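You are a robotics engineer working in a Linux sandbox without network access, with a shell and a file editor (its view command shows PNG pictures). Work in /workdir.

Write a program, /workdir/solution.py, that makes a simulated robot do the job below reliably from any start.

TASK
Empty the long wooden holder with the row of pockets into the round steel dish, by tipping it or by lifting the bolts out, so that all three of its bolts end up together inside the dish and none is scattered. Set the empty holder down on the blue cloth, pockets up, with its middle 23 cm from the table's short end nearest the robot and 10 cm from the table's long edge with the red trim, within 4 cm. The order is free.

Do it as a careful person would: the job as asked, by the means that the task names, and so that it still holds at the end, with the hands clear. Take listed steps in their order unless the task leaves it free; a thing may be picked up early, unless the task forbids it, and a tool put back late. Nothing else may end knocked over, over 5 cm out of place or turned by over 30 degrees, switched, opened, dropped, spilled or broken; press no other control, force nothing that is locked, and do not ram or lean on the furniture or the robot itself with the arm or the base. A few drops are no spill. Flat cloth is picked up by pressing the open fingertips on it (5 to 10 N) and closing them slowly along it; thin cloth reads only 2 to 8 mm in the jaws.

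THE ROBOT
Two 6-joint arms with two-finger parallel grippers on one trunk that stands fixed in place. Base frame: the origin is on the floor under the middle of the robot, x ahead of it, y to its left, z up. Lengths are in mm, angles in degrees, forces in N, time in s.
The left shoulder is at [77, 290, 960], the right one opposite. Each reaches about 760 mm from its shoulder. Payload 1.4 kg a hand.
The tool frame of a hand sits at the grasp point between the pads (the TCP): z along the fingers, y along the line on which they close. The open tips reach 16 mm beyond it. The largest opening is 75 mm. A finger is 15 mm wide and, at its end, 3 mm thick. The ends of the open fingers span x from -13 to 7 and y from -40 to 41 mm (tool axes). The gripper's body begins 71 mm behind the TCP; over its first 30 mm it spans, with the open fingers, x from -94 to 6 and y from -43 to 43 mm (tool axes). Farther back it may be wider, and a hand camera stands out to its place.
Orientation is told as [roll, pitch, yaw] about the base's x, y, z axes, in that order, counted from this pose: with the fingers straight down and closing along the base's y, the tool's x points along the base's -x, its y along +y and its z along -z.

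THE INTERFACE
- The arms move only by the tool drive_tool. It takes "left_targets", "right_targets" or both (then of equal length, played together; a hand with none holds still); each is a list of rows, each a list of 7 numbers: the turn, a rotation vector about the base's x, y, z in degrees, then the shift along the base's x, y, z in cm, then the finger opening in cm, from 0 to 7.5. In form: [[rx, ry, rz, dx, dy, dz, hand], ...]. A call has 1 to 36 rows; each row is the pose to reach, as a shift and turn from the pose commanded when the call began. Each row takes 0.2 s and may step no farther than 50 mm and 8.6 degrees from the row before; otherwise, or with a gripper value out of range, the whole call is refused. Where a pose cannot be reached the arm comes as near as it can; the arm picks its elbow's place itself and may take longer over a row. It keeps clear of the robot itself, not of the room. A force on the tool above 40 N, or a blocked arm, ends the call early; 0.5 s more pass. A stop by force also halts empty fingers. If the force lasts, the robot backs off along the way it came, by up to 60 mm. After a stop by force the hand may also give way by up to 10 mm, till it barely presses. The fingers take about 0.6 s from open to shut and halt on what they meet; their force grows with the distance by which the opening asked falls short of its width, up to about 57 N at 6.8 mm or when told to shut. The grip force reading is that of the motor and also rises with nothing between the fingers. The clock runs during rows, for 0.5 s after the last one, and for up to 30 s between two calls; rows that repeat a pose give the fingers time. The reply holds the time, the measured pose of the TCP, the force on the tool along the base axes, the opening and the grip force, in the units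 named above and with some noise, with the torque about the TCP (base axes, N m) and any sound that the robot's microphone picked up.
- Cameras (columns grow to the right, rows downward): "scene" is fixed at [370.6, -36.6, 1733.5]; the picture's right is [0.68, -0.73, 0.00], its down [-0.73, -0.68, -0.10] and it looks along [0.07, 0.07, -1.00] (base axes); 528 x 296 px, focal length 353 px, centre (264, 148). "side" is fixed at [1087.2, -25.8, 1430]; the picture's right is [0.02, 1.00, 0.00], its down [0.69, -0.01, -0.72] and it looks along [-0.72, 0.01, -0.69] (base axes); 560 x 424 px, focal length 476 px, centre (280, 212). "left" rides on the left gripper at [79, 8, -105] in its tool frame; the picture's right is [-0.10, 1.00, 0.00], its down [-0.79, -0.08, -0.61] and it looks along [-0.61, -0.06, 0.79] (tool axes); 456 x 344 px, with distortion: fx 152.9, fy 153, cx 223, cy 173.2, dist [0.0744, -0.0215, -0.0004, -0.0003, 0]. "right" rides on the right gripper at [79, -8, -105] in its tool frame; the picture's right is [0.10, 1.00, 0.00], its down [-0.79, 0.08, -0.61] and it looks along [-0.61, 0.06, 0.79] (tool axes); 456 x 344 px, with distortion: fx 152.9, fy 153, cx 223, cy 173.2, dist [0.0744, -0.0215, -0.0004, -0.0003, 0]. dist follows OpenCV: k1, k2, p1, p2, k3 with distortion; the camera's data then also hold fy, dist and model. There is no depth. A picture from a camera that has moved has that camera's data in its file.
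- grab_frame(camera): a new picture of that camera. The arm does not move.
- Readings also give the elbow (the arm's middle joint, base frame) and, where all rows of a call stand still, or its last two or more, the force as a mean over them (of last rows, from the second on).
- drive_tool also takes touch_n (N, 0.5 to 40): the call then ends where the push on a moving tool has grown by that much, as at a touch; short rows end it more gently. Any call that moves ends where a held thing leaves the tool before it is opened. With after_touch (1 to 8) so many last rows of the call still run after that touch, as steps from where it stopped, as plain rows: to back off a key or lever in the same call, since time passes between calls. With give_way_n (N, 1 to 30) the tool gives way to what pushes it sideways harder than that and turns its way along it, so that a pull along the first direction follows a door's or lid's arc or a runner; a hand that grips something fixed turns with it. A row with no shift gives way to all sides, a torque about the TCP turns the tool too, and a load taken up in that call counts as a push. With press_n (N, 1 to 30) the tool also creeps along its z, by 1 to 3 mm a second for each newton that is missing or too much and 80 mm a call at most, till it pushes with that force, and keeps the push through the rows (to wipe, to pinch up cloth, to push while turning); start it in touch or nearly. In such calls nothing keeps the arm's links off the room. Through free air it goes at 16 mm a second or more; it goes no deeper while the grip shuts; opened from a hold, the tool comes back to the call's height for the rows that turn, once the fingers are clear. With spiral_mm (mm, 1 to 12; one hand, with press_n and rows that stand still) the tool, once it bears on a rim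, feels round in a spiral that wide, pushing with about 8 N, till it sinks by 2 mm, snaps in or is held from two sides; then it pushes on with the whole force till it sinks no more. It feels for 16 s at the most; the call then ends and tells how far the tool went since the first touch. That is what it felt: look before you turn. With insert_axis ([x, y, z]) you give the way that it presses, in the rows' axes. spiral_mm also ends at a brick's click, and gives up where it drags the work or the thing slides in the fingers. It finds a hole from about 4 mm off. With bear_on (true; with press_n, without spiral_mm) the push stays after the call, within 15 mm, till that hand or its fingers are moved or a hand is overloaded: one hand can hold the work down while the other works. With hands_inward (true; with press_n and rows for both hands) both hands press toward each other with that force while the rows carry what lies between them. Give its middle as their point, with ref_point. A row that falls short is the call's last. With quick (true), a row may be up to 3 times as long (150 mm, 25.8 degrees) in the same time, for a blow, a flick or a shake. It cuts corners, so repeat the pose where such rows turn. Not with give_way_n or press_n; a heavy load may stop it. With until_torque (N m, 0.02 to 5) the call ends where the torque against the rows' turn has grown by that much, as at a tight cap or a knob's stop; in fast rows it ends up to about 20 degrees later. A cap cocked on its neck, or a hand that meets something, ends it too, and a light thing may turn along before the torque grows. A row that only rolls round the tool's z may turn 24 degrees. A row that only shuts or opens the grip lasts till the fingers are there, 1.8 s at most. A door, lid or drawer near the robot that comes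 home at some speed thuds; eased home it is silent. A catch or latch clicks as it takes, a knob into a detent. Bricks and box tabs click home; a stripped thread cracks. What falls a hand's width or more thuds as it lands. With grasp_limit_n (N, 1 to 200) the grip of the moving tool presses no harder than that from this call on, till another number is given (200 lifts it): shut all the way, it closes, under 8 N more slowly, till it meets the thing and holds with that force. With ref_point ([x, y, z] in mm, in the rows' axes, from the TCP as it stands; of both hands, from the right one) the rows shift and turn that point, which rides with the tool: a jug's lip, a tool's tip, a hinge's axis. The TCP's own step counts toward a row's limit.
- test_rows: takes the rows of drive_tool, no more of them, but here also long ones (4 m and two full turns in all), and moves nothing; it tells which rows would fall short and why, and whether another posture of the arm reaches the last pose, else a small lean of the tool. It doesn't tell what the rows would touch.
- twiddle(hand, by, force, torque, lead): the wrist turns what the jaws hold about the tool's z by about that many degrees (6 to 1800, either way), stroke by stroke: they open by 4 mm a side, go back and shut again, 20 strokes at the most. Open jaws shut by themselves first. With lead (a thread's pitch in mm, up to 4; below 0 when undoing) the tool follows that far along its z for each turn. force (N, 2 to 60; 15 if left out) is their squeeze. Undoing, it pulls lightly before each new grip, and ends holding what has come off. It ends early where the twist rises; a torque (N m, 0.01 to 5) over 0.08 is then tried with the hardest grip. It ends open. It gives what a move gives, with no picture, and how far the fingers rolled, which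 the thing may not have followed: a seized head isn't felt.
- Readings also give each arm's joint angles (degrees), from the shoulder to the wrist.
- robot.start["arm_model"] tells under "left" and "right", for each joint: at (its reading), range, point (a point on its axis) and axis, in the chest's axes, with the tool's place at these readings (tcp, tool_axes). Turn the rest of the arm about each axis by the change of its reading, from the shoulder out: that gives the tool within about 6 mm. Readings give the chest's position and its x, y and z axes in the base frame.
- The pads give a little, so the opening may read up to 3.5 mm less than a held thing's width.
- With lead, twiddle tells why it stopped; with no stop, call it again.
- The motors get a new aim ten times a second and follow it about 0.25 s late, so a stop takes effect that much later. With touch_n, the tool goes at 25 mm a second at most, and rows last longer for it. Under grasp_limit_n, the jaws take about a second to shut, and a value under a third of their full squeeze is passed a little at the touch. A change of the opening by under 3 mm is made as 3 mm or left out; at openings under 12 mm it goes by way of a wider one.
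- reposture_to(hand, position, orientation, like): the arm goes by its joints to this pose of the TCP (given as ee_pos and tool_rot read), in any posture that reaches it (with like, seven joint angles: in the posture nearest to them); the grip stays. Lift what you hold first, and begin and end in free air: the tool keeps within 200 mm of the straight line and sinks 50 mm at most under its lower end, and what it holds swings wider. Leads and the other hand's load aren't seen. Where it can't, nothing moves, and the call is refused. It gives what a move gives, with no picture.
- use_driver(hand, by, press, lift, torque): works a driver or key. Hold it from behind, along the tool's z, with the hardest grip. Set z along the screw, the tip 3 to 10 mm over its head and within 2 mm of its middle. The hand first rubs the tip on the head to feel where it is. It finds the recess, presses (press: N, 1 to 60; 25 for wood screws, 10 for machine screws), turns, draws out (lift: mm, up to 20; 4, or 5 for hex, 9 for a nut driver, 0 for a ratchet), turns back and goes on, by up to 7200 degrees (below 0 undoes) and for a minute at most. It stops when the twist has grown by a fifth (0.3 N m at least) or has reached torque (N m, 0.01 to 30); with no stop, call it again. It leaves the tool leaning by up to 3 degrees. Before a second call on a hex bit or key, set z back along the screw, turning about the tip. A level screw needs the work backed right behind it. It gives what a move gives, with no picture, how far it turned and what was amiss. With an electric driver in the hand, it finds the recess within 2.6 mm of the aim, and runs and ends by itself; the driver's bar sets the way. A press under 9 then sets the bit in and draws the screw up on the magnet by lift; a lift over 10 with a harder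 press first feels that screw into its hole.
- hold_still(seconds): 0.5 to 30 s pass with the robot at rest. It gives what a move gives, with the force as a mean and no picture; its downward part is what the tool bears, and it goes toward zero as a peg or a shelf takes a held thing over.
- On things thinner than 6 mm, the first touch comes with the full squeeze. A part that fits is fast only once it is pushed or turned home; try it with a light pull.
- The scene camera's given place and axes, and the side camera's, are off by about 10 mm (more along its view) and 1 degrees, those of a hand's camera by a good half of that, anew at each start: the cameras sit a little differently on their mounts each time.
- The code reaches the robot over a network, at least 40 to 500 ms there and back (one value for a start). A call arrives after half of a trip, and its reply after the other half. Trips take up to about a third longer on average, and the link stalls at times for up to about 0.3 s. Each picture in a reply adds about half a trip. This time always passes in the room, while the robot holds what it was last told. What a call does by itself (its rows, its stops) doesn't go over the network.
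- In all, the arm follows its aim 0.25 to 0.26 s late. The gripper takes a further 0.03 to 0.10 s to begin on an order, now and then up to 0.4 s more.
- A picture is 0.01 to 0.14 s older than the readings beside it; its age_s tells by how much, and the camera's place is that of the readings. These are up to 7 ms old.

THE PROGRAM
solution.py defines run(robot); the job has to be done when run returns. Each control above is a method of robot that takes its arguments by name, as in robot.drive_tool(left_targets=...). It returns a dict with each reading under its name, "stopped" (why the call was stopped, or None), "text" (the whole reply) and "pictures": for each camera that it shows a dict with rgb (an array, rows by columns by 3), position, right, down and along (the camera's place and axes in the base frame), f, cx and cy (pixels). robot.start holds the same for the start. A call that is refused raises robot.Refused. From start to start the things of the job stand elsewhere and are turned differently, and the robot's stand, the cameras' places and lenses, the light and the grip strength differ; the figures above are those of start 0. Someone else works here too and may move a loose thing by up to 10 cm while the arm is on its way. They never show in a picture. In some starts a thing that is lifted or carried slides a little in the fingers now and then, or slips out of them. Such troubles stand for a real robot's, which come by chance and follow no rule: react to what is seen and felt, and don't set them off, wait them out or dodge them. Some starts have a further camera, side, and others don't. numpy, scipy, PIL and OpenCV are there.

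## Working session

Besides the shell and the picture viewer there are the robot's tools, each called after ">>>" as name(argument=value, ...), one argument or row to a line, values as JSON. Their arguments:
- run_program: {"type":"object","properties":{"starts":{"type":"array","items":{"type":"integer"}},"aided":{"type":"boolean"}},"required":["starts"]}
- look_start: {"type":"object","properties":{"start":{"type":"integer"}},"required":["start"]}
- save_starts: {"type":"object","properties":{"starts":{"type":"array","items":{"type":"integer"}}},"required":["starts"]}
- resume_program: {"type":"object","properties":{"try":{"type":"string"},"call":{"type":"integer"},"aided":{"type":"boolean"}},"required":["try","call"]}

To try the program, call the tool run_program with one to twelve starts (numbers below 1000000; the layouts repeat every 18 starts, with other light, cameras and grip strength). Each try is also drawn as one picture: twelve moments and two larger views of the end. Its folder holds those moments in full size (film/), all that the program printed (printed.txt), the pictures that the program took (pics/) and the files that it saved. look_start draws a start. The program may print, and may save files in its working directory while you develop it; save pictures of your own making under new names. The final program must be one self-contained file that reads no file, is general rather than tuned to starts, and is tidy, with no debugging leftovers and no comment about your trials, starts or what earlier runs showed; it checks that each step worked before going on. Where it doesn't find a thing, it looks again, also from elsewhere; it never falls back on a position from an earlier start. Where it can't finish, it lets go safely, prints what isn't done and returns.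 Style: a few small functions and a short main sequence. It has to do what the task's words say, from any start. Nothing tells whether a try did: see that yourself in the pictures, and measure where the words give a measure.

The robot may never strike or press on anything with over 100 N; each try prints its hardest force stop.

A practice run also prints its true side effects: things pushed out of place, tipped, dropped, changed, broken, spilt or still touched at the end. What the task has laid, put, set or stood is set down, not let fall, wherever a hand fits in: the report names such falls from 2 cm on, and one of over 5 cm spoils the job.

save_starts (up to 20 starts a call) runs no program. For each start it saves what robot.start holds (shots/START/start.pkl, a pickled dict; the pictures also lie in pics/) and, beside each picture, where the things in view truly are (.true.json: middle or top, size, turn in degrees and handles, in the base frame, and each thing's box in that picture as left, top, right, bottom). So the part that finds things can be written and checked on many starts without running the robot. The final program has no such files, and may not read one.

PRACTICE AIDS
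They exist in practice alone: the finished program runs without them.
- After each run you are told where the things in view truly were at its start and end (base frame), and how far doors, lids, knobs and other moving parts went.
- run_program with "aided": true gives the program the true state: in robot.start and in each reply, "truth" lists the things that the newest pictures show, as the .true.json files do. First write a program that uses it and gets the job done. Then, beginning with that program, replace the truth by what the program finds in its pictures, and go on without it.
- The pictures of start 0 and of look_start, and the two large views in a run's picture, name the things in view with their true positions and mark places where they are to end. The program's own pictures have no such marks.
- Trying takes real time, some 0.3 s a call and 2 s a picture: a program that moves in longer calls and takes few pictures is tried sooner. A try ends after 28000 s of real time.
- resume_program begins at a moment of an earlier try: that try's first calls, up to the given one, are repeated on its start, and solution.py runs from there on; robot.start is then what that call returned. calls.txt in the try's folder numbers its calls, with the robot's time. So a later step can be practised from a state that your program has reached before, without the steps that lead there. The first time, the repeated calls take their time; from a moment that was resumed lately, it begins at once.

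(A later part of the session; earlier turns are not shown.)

View /workdir/dev/z.png

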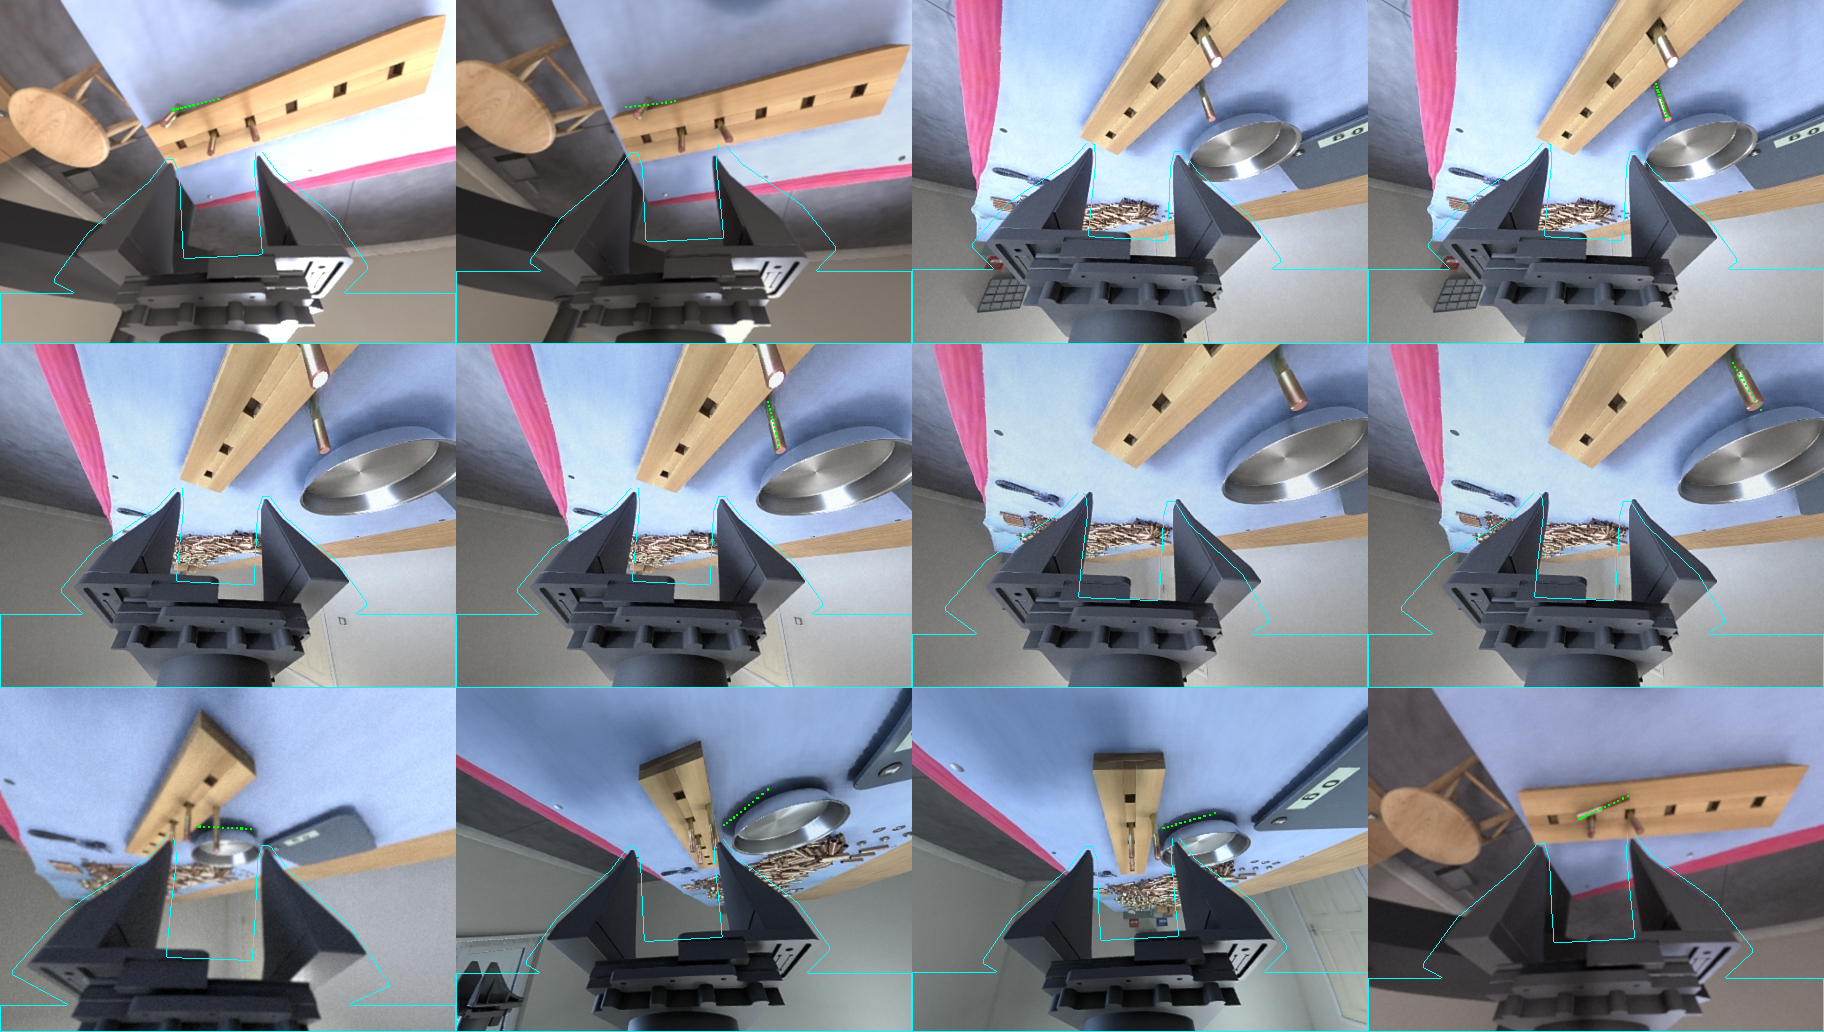

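```bash
cd /workdir && wc -l src/*.py && cat src/a_head.py src/b_see.py
```

```text
  121 src/a_head.py
  441 src/b_see.py
  186 src/c_arm.py
  205 src/d_plan.py
  325 src/e_job.py
 1278 total
"""Lift the three bolts out of the wooden holder into the steel dish, then set the holder down at its place.

Lengths are in mm and angles in degrees, in the robot's base frame, unless said otherwise.
The fixed cameras find the table, the holder and the dish; the hand's camera then measures each
thing against the fingers just before they go down to it.
"""
from contextlib import suppress
from dataclasses import dataclass
from itertools import product

import cv2
import numpy as np
from scipy.ndimage import map_coordinates
from scipy.spatial.transform import Rotation

TABLE_Z = 760.0
GOAL_FROM_END, GOAL_FROM_TRIM = 230.0, 100.0
HOLDER_L, HOLDER_W, HOLDER_H = 320.0, 70.0, 24.0
POCKET_PITCH, POCKET_W, POCKET_DEPTH = 50.0, 14.0, 12.0
POCKETS = POCKET_PITCH * (np.arange(6) - 2.5)
BOLTS, BOLT_L, BOLT_R = 3, 65.0, 6.0
BOLT_TOP = HOLDER_H - POCKET_DEPTH + BOLT_L
DISH_R, DISH_FLOOR_R, DISH_H, DISH_FLOOR_H = 73.5, 60.0, 41.0, 13.0
OPEN, TIP = 75.0, 16.0
UP = np.array([0.0, 0.0, 1.0])
DOWN = np.diag([-1.0, 1.0, -1.0])


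class Trouble(Exception):
    """A step did not work out as planned."""


# ---------------------------------------------------------------- geometry

def turn(vector):
    """Rotation matrix (or a stack of them) of a rotation vector in degrees."""
    return Rotation.from_rotvec(np.array(vector, float), degrees=True).as_matrix()


def turn_vector(matrix):
    return Rotation.from_matrix(matrix).as_rotvec(degrees=True)


def heading(vector):
    return np.degrees(np.arctan2(vector[..., 1], vector[..., 0]))


def wrap(angle, period=360.0):
    return (angle + period / 2) % period - period / 2


def length(vectors):
    return np.linalg.norm(vectors, axis=-1)


def line(a, b, n):
    return np.linspace(np.array(a, float), np.array(b, float), n)


@dataclass
class Place:
    """Where a thing stands: the middle of its foot and its turn about the vertical."""
    at: np.ndarray
    yaw: float = 0.0

    @property
    def axes(self):
        return turn(self.yaw * UP)

    def world(self, points):
        return np.asarray(points, float) @ self.axes.T + self.at

    def local(self, points):
        return (points - self.at) @ self.axes

    def shifted(self, by):
        return Place(self.world(by), self.yaw)


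@dataclass
class Stray(Place):
    """A bolt outside the pockets and the dish: standing at this place, or lying along its x."""
    standing: bool = False

    @property
    def ends(self):
        """Its two ends, the top first."""
        half = BOLT_L / 2
        return self.world([[0, 0, BOLT_L], [0, 0, 0]] if self.standing else [[-half, 0, BOLT_R], [half, 0, BOLT_R]])


def hand_parts(opening):
    """The hand in its tool frame, as stacks of rectangles (z, x from, x to, y from, y to)."""
    finger = [(TIP, -10, 3), (-14, -42, 8), (-44, -80, 22), (-52, -94, 25), (-72, -94, 25)]
    half = opening / 2
    fingers = [[(z, x, 7, s * half, s * (half + t)) for z, x, t in finger] for s in (-1, 1)]
    body = [(-67, -94, 7, -46, 46), (-104, -94, 7, -46, 46)]
    wrist = [(-104, -78, -10, -34, 34), (-200, -78, -10, -34, 34)]
    bracket = [(-116, -10, 70, -14, 14), (-134, -10, 70, -14, 14)]
    camera = [(-96, 68, 102, -22, 22), (-132, 68, 102, -22, 22)]
    return [np.array(part, float) for part in (*fingers, body, wrist, bracket, camera)]


def outline(rectangle, spacing=np.inf):
    z, x0, x1, y0, y1 = rectangle
    corners = np.array([(x0, y0, z), (x1, y0, z), (x1, y1, z), (x0, y1, z)])
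    sides = zip(corners, np.roll(corners, -1, 0))
    return np.vstack([line(a, b, 2 + int(length(b - a) / spacing))[:-1] for a, b in sides])


def hand_points(opening, parts=slice(None), spacing=12.0):
    """Points on the surface of the hand (fingers first), in its tool frame."""
    points = []
    for part in hand_parts(opening)[parts]:
        z, x0, x1, y0, y1 = part[0]
        points.append(outline((z, x0 * 0.7 + x1 * 0.3, x0 * 0.3 + x1 * 0.7, y0 * 0.7 + y1 * 0.3, y0 * 0.3 + y1 * 0.7), 20))
        for a, b in zip(part, part[1:]):
            points += [outline(r, spacing) for r in line(a, b, 2 + int((a[0] - b[0]) / spacing))]
    return np.unique(np.vstack(points).round(), axis=0)


# ---------------------------------------------------------------- seeing

def smooth(image, sigma):
    return cv2.GaussianBlur(image.astype(np.float32), (0, 0), sigma)


def ramp(value, low, high):
    return np.clip((value - low) / (high - low), 0, 1)


class View:
    """A picture and its camera. A hand's camera may truly be turned about the fingertips by `lean`."""

    def __init__(self, picture):
        self.picture = picture
        self.eye = self.pivot = np.array(picture["position"], float)
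        self.axes = np.array([picture[k] for k in ("right", "down", "along")], float)
        self.lean = np.zeros(3)
        self.on_hand = False
        self.rgb = smooth(picture["rgb"], 0.6)
        log = np.log(self.rgb + 10)
        self.light = log.mean(2)
        self.warm = log[..., 0] - log[..., 2]
        self.red = log[..., 0] - 2 * log[..., 1] + log[..., 2]
        self.blue = self.rgb[..., 2] - 0.5 * self.rgb[..., 0]
        self.free = np.ones(self.light.shape, np.float32)

    def mount(self, tcp, tool, opening, lean):
        """Tell the view that it rides on this hand, and blank out what the hand hides."""
        self.pivot, self.lean, self.on_hand = tcp, np.array(lean, float), True
        for part in hand_parts(opening)[:3]:
            for a, b in zip(part, part[1:]):
                pixels = self.project(np.vstack([outline(a), outline(b)]) @ tool.T + tcp, np.zeros(3))
                pixels = pixels[np.isfinite(pixels[:, 0])]
                cv2.fillConvexPoly(self.free, cv2.convexHull(pixels.round().astype(np.int32)), 0)
        self.free[int(self.project(tool @ [7, 0, -80] + tcp, np.zeros(3))[1]):] = 0
        self.free = cv2.erode(self.free, np.ones((5, 5)))

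    def project(self, points, lean=None):
        p = self.picture
        lean = turn(self.lean if lean is None else lean)
        v = ((points - self.pivot) @ lean + self.pivot - self.eye) @ self.axes.T
        x, y = np.moveaxis(v[..., :2] / np.where(v[..., 2:] > 5, v[..., 2:], np.nan), -1, 0)
        k1, k2, p1, p2, k3 = p.get("dist", np.zeros(5))
        r2 = np.where(x * x + y * y < 4, x * x + y * y, np.nan)
        gain = 1 + r2 * (k1 + r2 * (k2 + r2 * k3))
        u = x * gain + 2 * p1 * x * y + p2 * (r2 + 2 * x * x)
        w = y * gain + 2 * p2 * x * y + p1 * (r2 + 2 * y * y)
        return np.stack([p["cx"] + p["f"] * u, p["cy"] + p.get("fy", p["f"]) * w], -1)

    def read(self, image, pixels):
        """The image's values at these pixels; NaN where they are hidden or outside of it."""
        where = np.moveaxis(np.nan_to_num(pixels, nan=-9.0), -1, 0)[::-1]
        free = map_coordinates(self.free, where, order=1) > 0.99
        return np.where(free, map_coordinates(image, where, order=1), np.nan)

    def from_above(self, image, grid):
        return self.read(image, self.project(grid))

    def cloth_warmth(self, grid):
        warm, light = self.from_above(self.warm, grid), self.from_above(self.light, grid)
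        if np.isfinite(warm).sum() < 200:
            raise Trouble("the table is out of sight")
        return np.percentile(warm[light >= np.nanmedian(light)], 30)


def level_grid(place, height, xs, ys, cell):
    x, y = np.meshgrid(np.arange(*xs, cell), np.arange(*ys, cell))
    return place.world(np.stack([x, y, np.full(x.shape, float(height))], -1))


def kernel_mean(image, kernel):
    """Mean of the known values under the kernel at each cell, and the share of them that is known."""
    kernel = (kernel / kernel.sum()).astype(np.float32)
    total, known = (cv2.filter2D(a.astype(np.float32), -1, kernel, borderType=cv2.BORDER_CONSTANT)
                    for a in (np.nan_to_num(image), np.isfinite(image)))
    return total / np.maximum(known, 0.05), known


def find_steps(view, image, pixels, normals, reach, least):
    """How far along each normal the image steps down most steeply; NaN where it does not."""
    t = np.arange(-reach - 1.5, reach + 1.6, 0.5)
    profile = view.read(image, pixels[:, None] + t[:, None] * normals[:, None])
    drop, t = profile[:, :-4] - profile[:, 4:], t[2:-2]
    peak = (drop[:, 1:-1] >= drop[:, :-2]) & (drop[:, 1:-1] >= drop[:, 2:]) & (drop[:, 1:-1] > least)
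    merit = np.where(peak, np.minimum(drop[:, 1:-1], 4 * least) * np.exp(-(t[1:-1] / reach) ** 2 / 2), 0)
    rows, k = np.arange(len(drop)), merit.argmax(1) + 1
    a, b, c = drop[rows, k - 1], drop[rows, k], drop[rows, k + 1]
    return np.where(merit.max(1) > 0, t[k] + 0.25 * (c - a) / np.maximum(2 * b - a - c, 1e-6), np.nan)


def fit_edges(view, edges, project, start, spread, reaches):
    """Lay a model's edges on the picture's. Returns its parameters and the share of edge points met.

    `edges` lists (points, outward directions, image, least step, farthest search in pixels);
    `project(points, parameters)` gives their pixels, and `spread` is the parameters' uncertainty.
    """
    x, spread = np.array(start, float), np.array(spread, float)
    points, outward = (np.vstack([e[k] for e in edges]) for k in (0, 1))
    along = np.vstack([e[5] for e in edges])
    groups = np.split(np.arange(len(points)), np.cumsum([len(e[0]) for e in edges])[:-1])
    for reach in reaches:
        pixels = project(points, x)
        normals = (project(points + along, x) - pixels)[:, ::-1] * [1, -1]
        normals *= np.sign(((project(points + outward, x) - pixels) * normals).sum(1))[:, None]
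        normals /= np.maximum(length(normals), 1e-9)[:, None]
        step = np.full(len(points), np.nan)
        for (_, _, image, least, farthest, _), g in zip(edges, groups):
            if reach <= farthest:
                step[g] = find_steps(view, image, pixels[g], normals[g], reach, least)
        slope = np.stack([((project(points, x + 0.01 * d) - pixels) * normals).sum(1) * 100
                          for d in np.diag(spread)], 1)
        ok = np.isfinite(step) & np.isfinite(slope).all(1)
        slope, off, change = slope[ok], (x - start) / spread, np.zeros(len(x))
        for scale in (reach, reach / 2, reach / 4, reach / 4):
            weight = 0.5 / (1 + ((step[ok] - slope @ change) / scale) ** 2) ** 2 / max(1, scale)
            change = np.linalg.solve(slope.T * weight @ slope + np.eye(len(x)), slope.T * weight @ step[ok] - off)
        x += change * spread
    visible = np.isfinite(view.read(view.light, pixels))
    met = np.abs(step) < 1.2
    return x, [(met[g].sum(), visible[g].sum()) for g in groups]


def straight_edge(a, b, outward, n):
    points = line(a, b, n + 2)[1:-1]
    along = (points[-1] - points[0]) / length(points[-1] - points[0])
    return points, np.tile(np.array(outward, float), (n, 1)), np.tile(along, (n, 1))


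def edge_group(edges, image, least, farthest=np.inf):
    points, outward, along = (np.vstack(part) for part in zip(*edges))
    return points, outward, image, least, farthest, along


def fit_thing(view, edges, rough, reaches, spread=(0.01, 10, 0.01, 0.01, 0.01), lean=None):
    """Refine a thing's place. `spread` tells how free its height, its turn and the camera's lean are."""
    def project(points, x):
        return view.project(Place(x[:3], x[3]).world(points), x[4:])

    start = [*rough.at, rough.yaw, *(view.lean if lean is None else lean)]
    x, met = fit_edges(view, edges, project, start, [30, 30, *spread], reaches)
    return Place(x[:3], x[3]), x[4:], met


def find_trim(view):
    """Points of the red trim, and a frame on it with x along it and y towards the cloth."""
    grid = level_grid(Place(TABLE_Z * UP), 0, (0, 1100), (-700, 700), 4.0)
    red = (view.from_above(view.red, grid) > 0.35) & (view.from_above(view.warm, grid) > 0.1)
    trim = grid[cv2.morphologyEx(red.astype(np.uint8), cv2.MORPH_OPEN, np.ones((2, 2))) > 0]
    if len(trim) < 120:
        raise Trouble("the red trim is not in sight")
    dx, dy, x, y = cv2.fitLine(trim[:, :2].astype(np.float32), cv2.DIST_L1, 0, 0.01, 0.01)[:, 0]
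    frame = Place(np.array([x, y, TABLE_Z]), heading(np.array([dx, dy])))
    sides = [np.percentile(np.nan_to_num(view.from_above(view.blue, level_grid(frame, 0, (-250, 250), ys, 5.0))), 75)
             for ys in ((25, 250), (-250, -25))]
    frame.yaw += 0 if sides[0] > sides[1] else 180
    return trim[abs(frame.local(trim)[:, 1]) < 25], frame


def find_table(view):
    """The middle of the table's near part, with x along the trim, and the holder's goal on it."""
    trim, frame = find_trim(view)
    ends = np.percentile(frame.local(trim)[:, 0], [0.3, 99.7])

    def cloth(*xs):
        blue = view.from_above(view.blue, level_grid(frame, 0, sorted(xs), (30, 330), 5.0))
        return np.nanmedian(blue) if np.isfinite(blue).mean() > 0.1 else np.nan

    x, way = min(zip(ends, (1, -1)), key=lambda end: length(frame.world([end[0], 0, 0])[:2]))
    rise = cloth(x + 12 * way, x + 50 * way) - np.fmax(*(cloth(x - 12 * way, x - d * way) for d in (50, 300)))
    if not rise > 0.25 * cloth(*ends):
        raise Trouble("the table's end is not in sight")
    edges = [edge_group([straight_edge((0, 0, 0), (way * 450, 0, 0), (0, -1, 0), 50)], view.red, 0.08),
             edge_group([straight_edge((0, 30, 0), (0, 330, 0), (-way, 0, 0), 40)], view.blue, 0.2 * rise)]
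    corner, _, met = fit_thing(view, edges, Place(frame.world([x, -12, 0]), frame.yaw), (8, 6, 4, 3, 2))
    if min(n for n, _ in met) < 12:
        raise Trouble("the table's edges are not clear")
    return corner.shifted([way * 390, 280, 0]), corner.shifted([way * GOAL_FROM_END, GOAL_FROM_TRIM, 0])


def search_holder(view, table, yaws):
    """The best match on the table for a wood-coloured bar of the holder's size, turned to one of these headings."""
    cell = 4.0
    grid = level_grid(table, HOLDER_H, (-510, 510), (-400, 400), cell)
    cloth = view.cloth_warmth(grid[40:-40:3, 40:-40:3])
    wood = view.from_above(ramp(view.warm - cloth, 0.25, 0.6) * ramp(view.red, 0.3, 0.15), grid)
    x, y = np.meshgrid(*[np.arange(-50, 51) * cell] * 2)
    best = -np.inf, None
    for yaw in yaws:
        c, s = np.cos(np.radians(yaw - table.yaw)), np.sin(np.radians(yaw - table.yaw))
        out = np.maximum(abs(c * x + s * y) - HOLDER_L / 2, abs(c * y - s * x) - HOLDER_W / 2)
        inside, known = kernel_mean(wood, out < -2)
        around, known_around = kernel_mean(wood, (out > 6) & (out < 26))
        score = (inside - around) * np.sqrt(np.maximum(np.minimum(known, known_around), 0))
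        if score.max() > best[0]:
            best = score.max(), Place(grid.reshape(-1, 3)[score.argmax()] - HOLDER_H * UP, yaw)
    return best


def holder_edges(view, holder):
    """The holder's outline as this view sees it, and the mouths of its pockets."""
    eye = holder.local(view.eye)
    sides, mouths = [], []
    for normal in np.array([(1.0, 0, 0), (-1, 0, 0), (0, 1, 0), (0, -1, 0)]):
        half, along = np.array([HOLDER_L, HOLDER_W, 0]) / 2, np.cross(UP, normal)
        middle = normal * half + UP * HOLDER_H * ((eye - normal * half) @ normal < 0)
        sides.append(straight_edge(middle - along * half, middle + along * half, normal, 50 if normal[1] else 14))
        for x in POCKETS:
            middle = [x, 0, HOLDER_H] + normal * POCKET_W / 2
            mouths.append(straight_edge(middle - along * POCKET_W / 2, middle + along * POCKET_W / 2, normal, 2))
    return [edge_group(sides, view.warm, 0.12), edge_group(mouths, -view.light, 0.2, 4 * view.on_hand)]


def search_dish(view, table):
    """The best match on the table for a steel ring of the dish's size."""
    cell = 4.0
    grid = level_grid(table, DISH_H, (-450, 450), (-340, 400), cell)
    cloth = view.cloth_warmth(grid[20:-20:3, 20:-20:3])
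    warm, light = view.from_above(view.warm - cloth, grid), view.from_above(view.light, grid)
    angles = np.radians(np.arange(0, 360, 7.5))
    pad = int(DISH_R / cell) + 4
    def ring(image, radius):
        padded = np.pad(image, pad, constant_values=np.nan)
        shifts = (pad + np.c_[np.sin(angles), np.cos(angles)] * radius / cell).round().astype(int)
        return np.array([padded[i:i + image.shape[0], j:j + image.shape[1]] for i, j in shifts])
    inner, outer = ring(warm, DISH_R - 7), ring(warm, DISH_R + 7)
    shade = ring(light, DISH_R + 7) - ring(light, DISH_R - 5)
    rim = np.clip(np.clip((inner - outer) / 0.15, -1, 1) + np.clip(np.abs(shade) / 0.6, 0, 0.5), -1, 1)
    score = np.nan_to_num(rim).mean(0) / np.sqrt(np.maximum(np.isfinite(rim).mean(0), 0.3))
    x, y = np.meshgrid(*[np.arange(-pad, pad + 1) * cell] * 2)
    score -= kernel_mean(ramp(warm, 0.55, 0.75), np.hypot(x, y) < DISH_R)[0]
    return score.max(), Place(grid.reshape(-1, 3)[score.argmax()] - DISH_H * UP)


def circle_edge(radius, height, n):
    angles = np.linspace(0, 2 * np.pi, n, endpoint=False)
    outward = np.c_[np.cos(angles), np.sin(angles), np.zeros(n)]
    return outward * radius + height * UP, outward, np.cross(UP, outward)


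def finger_edges(view, opening):
    """The outlines of the two fingers as the hand's camera sees them, in the tool frame."""
    edges = []
    for side in (-1, 1):
        def point(x, thickness, z):
            return x, side * (opening / 2 + thickness), z
        edges += [straight_edge(point(7, 2.5, 12), point(7, 7, -13), (0, side, 0), 8),
                  straight_edge(point(7, 7, -13), point(7, 23.5, -52), (0, side, 0), 10),
                  straight_edge(point(-9, 0.5, 14), point(-33, 0.5, -20), (0, -side, 0), 10),
                  straight_edge(point(7, 0.6, 14), point(7, 1.8, 14), (1, 0, 1), 3)]
    return [edge_group(edges, -view.light, 0.12)]


def find_camera_shift(view, tcp, tool, opening):
    """How far the hand's camera sits from its stated place, in the tool frame; None if not clear."""
    def project(points, shift):
        return view.project((points - shift) @ tool.T + tcp)

    edges = finger_edges(view, opening)
    fits = [fit_edges(view, edges, project, (0, y, 0), (6, 6, 6), (12, 8, 5, 3, 2, 2)) for y in (0, -5, 5)]
    shift, [(met, seen)] = max(fits, key=lambda fit: fit[1][0][0])
    return shift if met > 0.7 * seen else None


def on_pockets(view, holder, lean):
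    """The holder slid along its length, by half a pitch at most, to where its pockets show darkest."""
    mouths = np.array([(x + dx, y, HOLDER_H) for x, dx, y in product(POCKETS, (-5, 0, 5), (-5, 0, 5))])
    slides = np.outer(np.arange(-25, 26), [1, 0, 0])
    light = view.read(view.light, view.project(holder.world(slides[:, None] + mouths), lean))
    dark = np.nan_to_num(np.nanmedian(light) - light).sum(1) if np.isfinite(light).any() else -abs(slides[:, 0])
    return holder.shifted(slides[dark.argmax()])


def best_fit(fits, least, share, what):
    """Of these fits the one that meets most edges, the first one on a near tie: (place, lean)."""
    def merit(fit):
        met, seen = np.array(fit[2]).T
        good = met.sum() > least and met[0] > share * seen[0]
        return (2.5 * met - 1.5 * seen).sum() + 6 * (fit is fits[0]) if good else -np.inf

    if not any(np.isfinite(merit(fit)) for fit in fits):
        raise Trouble(f"{what} is not in sight")
    return max(fits, key=merit)[:2]


def find_holder(view, table, yaw):
    """The holder's place in a view of the whole table, with x towards the end nearer to this heading."""
    score, rough = search_holder(view, table, yaw + np.arange(-90, 90, 4.0))
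    fits = [fit_thing(view, holder_edges(view, rough), rough, (4, 3, 2, 2))] if score > 0.75 else []
    return best_fit(fits, 35, 0.7, "the holder")[0]


def find_dish(view, table):
    """The dish's place in a view of the whole table."""
    score, place = search_dish(view, table)
    if score < 0.7:
        raise Trouble("the dish is not in sight")
    return place


def find_things(view, last_holder):
    """The places of the table, the goal, the holder and the dish. The holder's size sets the view's scale."""
    table, _ = find_table(view)
    holder = find_holder(view, table, (last_holder or table).yaw)
    true_to_size = fit_thing(view, holder_edges(view, holder)[:1], holder, (3, 2, 2), (20, 10, 0.01, 0.01, 0.01))[0]
    view.eye = view.eye + holder.at - true_to_size.at
    table, goal = find_table(view)
    return {"table": table, "goal": goal, "holder": holder, "dish": find_dish(view, table)}


def measure_holder(view, table, believed):
    """The holder's place in a close view from a hand, and that view's lean."""
    yaws, spread, fits = believed.yaw + np.arange(-24, 25, 4.0), (8, 2, 3, 3, 3), []
    for rough in [believed] + [search_holder(view, table.shifted(rise * UP), yaws)[1] for rise in (0, -9, 9)]:
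        place, lean, _ = fit_thing(view, holder_edges(view, rough), rough, (16, 12, 9, 7, 5), spread)
        place = on_pockets(view, place, lean)
        for k in round(place.local(rough.at)[0] / POCKET_PITCH) + np.array([0, -1, 1]):
            guess = place.shifted([k * POCKET_PITCH, 0, 0])
            fits.append(fit_thing(view, holder_edges(view, guess), guess, (4, 3, 2, 2), spread, lean))
    return best_fit(fits, 35, 0.62, "the holder")


def measure_dish(view, table, believed):
    """The dish's place in a close view from a hand, and that view's lean."""
    roughs = []
    for rise in np.outer((0, 9, -9, 18), UP):
        roughs += [believed.shifted(rise), search_dish(view, table.shifted(rise))[1]]
    rim = [edge_group([circle_edge(DISH_R, DISH_H, 72)], view.warm, 0.04)]
    fits = [fit_thing(view, rim, rough, (12, 9, 7, 5, 4, 3, 2, 2), (6, 0.01, 2, 2, 0.01)) for rough in roughs]
    return best_fit(fits, 25, 0.65, "the dish")


def bolt_signs(view, holder):
    """For each pocket, how much bare metal shows where a bolt standing in it would be."""
    top = view.from_above(view.rgb[..., 1], level_grid(holder, HOLDER_H, (-150, 150), (-28, 28), 4.0))
    tint = view.from_above(view.rgb[..., 2], level_grid(holder, HOLDER_H, (-150, 150), (-28, 28), 4.0)) / top
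    metal = (view.rgb[..., 2] - np.nanmedian(tint) * view.rgb[..., 1]) / np.nanmedian(top)
    eye, signs = holder.local(view.eye), []
    for x in POCKETS:
        points = np.array(list(product(x + np.arange(-5, 6, 2.5), np.arange(-5, 6, 2.5), range(35, 80, 5))), float)
        behind = points + (points - eye) * ((points[:, 2:] - HOLDER_H) / (eye[2] - points[:, 2:]))
        over_wood = (abs(behind[:, :2]) < [HOLDER_L / 2 - 7, HOLDER_W / 2 - 7]).all(1)
        values = np.nan_to_num(view.from_above(metal, holder.world(points[over_wood])))
        signs.append(np.sort(np.r_[values, np.zeros(10)])[-10:].mean())
    return np.array(signs)




def detail(view, size):
    """How far each pixel's colour is from the median colour of so many pixels around it."""
    background = cv2.medianBlur(view.rgb.clip(0, 255).astype(np.uint8), size)
    return length(np.log((view.rgb + 20) / (background + 20.0)))


def pixel_mask(view, *point_sets):
    """The pixels inside the outline of any of these sets of points."""
    mask = np.zeros(view.light.shape, np.uint8)
    for pixels in map(view.project, point_sets):
        pixels = pixels[np.isfinite(pixels[:, 0])].round().astype(np.int32)
        if len(pixels):
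            cv2.fillConvexPoly(mask, cv2.convexHull(pixels), 1)
    return mask > 0


def rectangle(place, x, half_length, half_width, height):
    return place.world(list(product((x - half_length, x + half_length), (-half_width, half_width), [height])))


def circle(place, radius, height):
    return place.world(circle_edge(radius, height, 24)[0])


def bolt_matches(view, marks, ends):
    """For each pair of ends: how fully the marks cover a bolt there, less how far they run on around it.

    A bolt seen end-on explains fewer marks, and counts for less.
    """
    pixels = view.project(ends)
    a, b = pixels[:, 0], pixels[:, 1]
    way = (b - a) / np.maximum(length(b - a), 1e-6)[:, None]
    across = np.cross(ends[:, 1] - ends[:, 0] + 1e-3, ends[:, 0] - view.eye)
    radii = length(view.project(ends + BOLT_R * (across / length(across)[:, None])[:, None]) - pixels)

    def mean(parts, sideways, onward=0.0):
        part, side = np.array(list(product(parts, sideways))).T[..., None, None]
        radius = radii[:, :1] * (1 - part) + radii[:, 1:] * part
        samples = a + part * (b - a) + radius * (side * way[:, ::-1] * [1, -1] + onward * way)
        return np.nan_to_num(view.read(marks, samples)).mean(0)

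    inside = np.array([mean(third, (-0.55, 0, 0.55)) for third in np.linspace(0.04, 0.96, 9).reshape(3, 3)])
    beside = mean(np.linspace(0, 1, 5), (-2, 2))
    beyond = mean([0], (-0.5, 0.5), -1.7) + mean([1], (-0.5, 0.5), 1.7)
    shown = (length(b - a) / radii.mean(1) + 2) / (BOLT_L / BOLT_R + 2)
    return np.nan_to_num((0.7 * inside.mean(0) + 0.3 * inside.min(0) - beside - 0.3 * beyond) * shown ** 0.7)


def search_stray(view, marks, places, handicap):
    """The standing or lying bolt at one of these places that matches the marks best, and how well."""
    best = -np.inf, None
    for standing, yaw in [(True, 0.0)] + [(False, yaw) for yaw in np.arange(0, 180, 10.0)]:
        ends = places[:, None] + Stray(np.zeros(3), yaw, standing).ends
        score = bolt_matches(view, marks, ends) - handicap(standing)
        if score.max() > best[0]:
            best = score.max(), Stray(places[score.argmax()], yaw, standing)
    return best


def find_stray(view, earlier, seen):
    """A bolt on the cloth or on the holder that was not there in an earlier view of this camera, or None."""
    table, holder, dish = seen["table"], seen["holder"], seen["dish"]
    bowl = np.vstack([circle(dish, DISH_R + 7, DISH_H), circle(dish, DISH_FLOOR_R + 7, 0)])
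    skip = pixel_mask(view, bowl, *(rectangle(holder, x, 9, 9, HOLDER_H) for x in POCKETS))
    skip |= ~pixel_mask(view, rectangle(table, 0, 385, 270, 0))
    marks = ramp(detail(view, 11) - 1.3 * cv2.dilate(detail(earlier, 11), np.ones((3, 3))), 0.06, 0.25) * ~skip
    grid = level_grid(table, 0, (-390, 390), (-280, 280), 3.0).reshape(-1, 3)
    grid[(abs(holder.local(grid)[:, :2]) < [HOLDER_L / 2, HOLDER_W / 2]).all(1), 2] += HOLDER_H
    places = grid[view.from_above(smooth(marks, 3), grid + 15 * UP) > 0.06]
    score, stray = search_stray(view, marks, places, lambda standing: 0.03 * (not standing)) if len(places) else (0, None)
    return stray if score > 0.1 else None


def measure_stray(view, _, believed):
    """A loose bolt's place in a close view from a hand, and that view's lean."""
    steps = np.array(list(product(range(-42, 43, 3), range(-42, 43, 3), range(-24, 25, 8))), float)
    doubt = (length(steps) / 100) ** 2
    score, stray = search_stray(view, ramp(detail(view, 41), 0.1, 0.45), believed.at + steps,
                                lambda standing: doubt + 0.08 * (standing != believed.standing))
    print(round(score, 2), end=" ")
    if score < 0.2:
        raise Trouble("the loose bolt is not in sight")
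    return stray, view.lean


def dish_changed(view, earlier, dish):
    """Whether something new lies on the dish's floor."""
    floor = pixel_mask(view, circle(dish, DISH_FLOOR_R, DISH_FLOOR_H + BOLT_R))
    change = abs(np.log((view.rgb + 10) / (earlier.rgb + 10)))[floor].max(1)
    return np.percentile(change, 98.5) > 0.09
```

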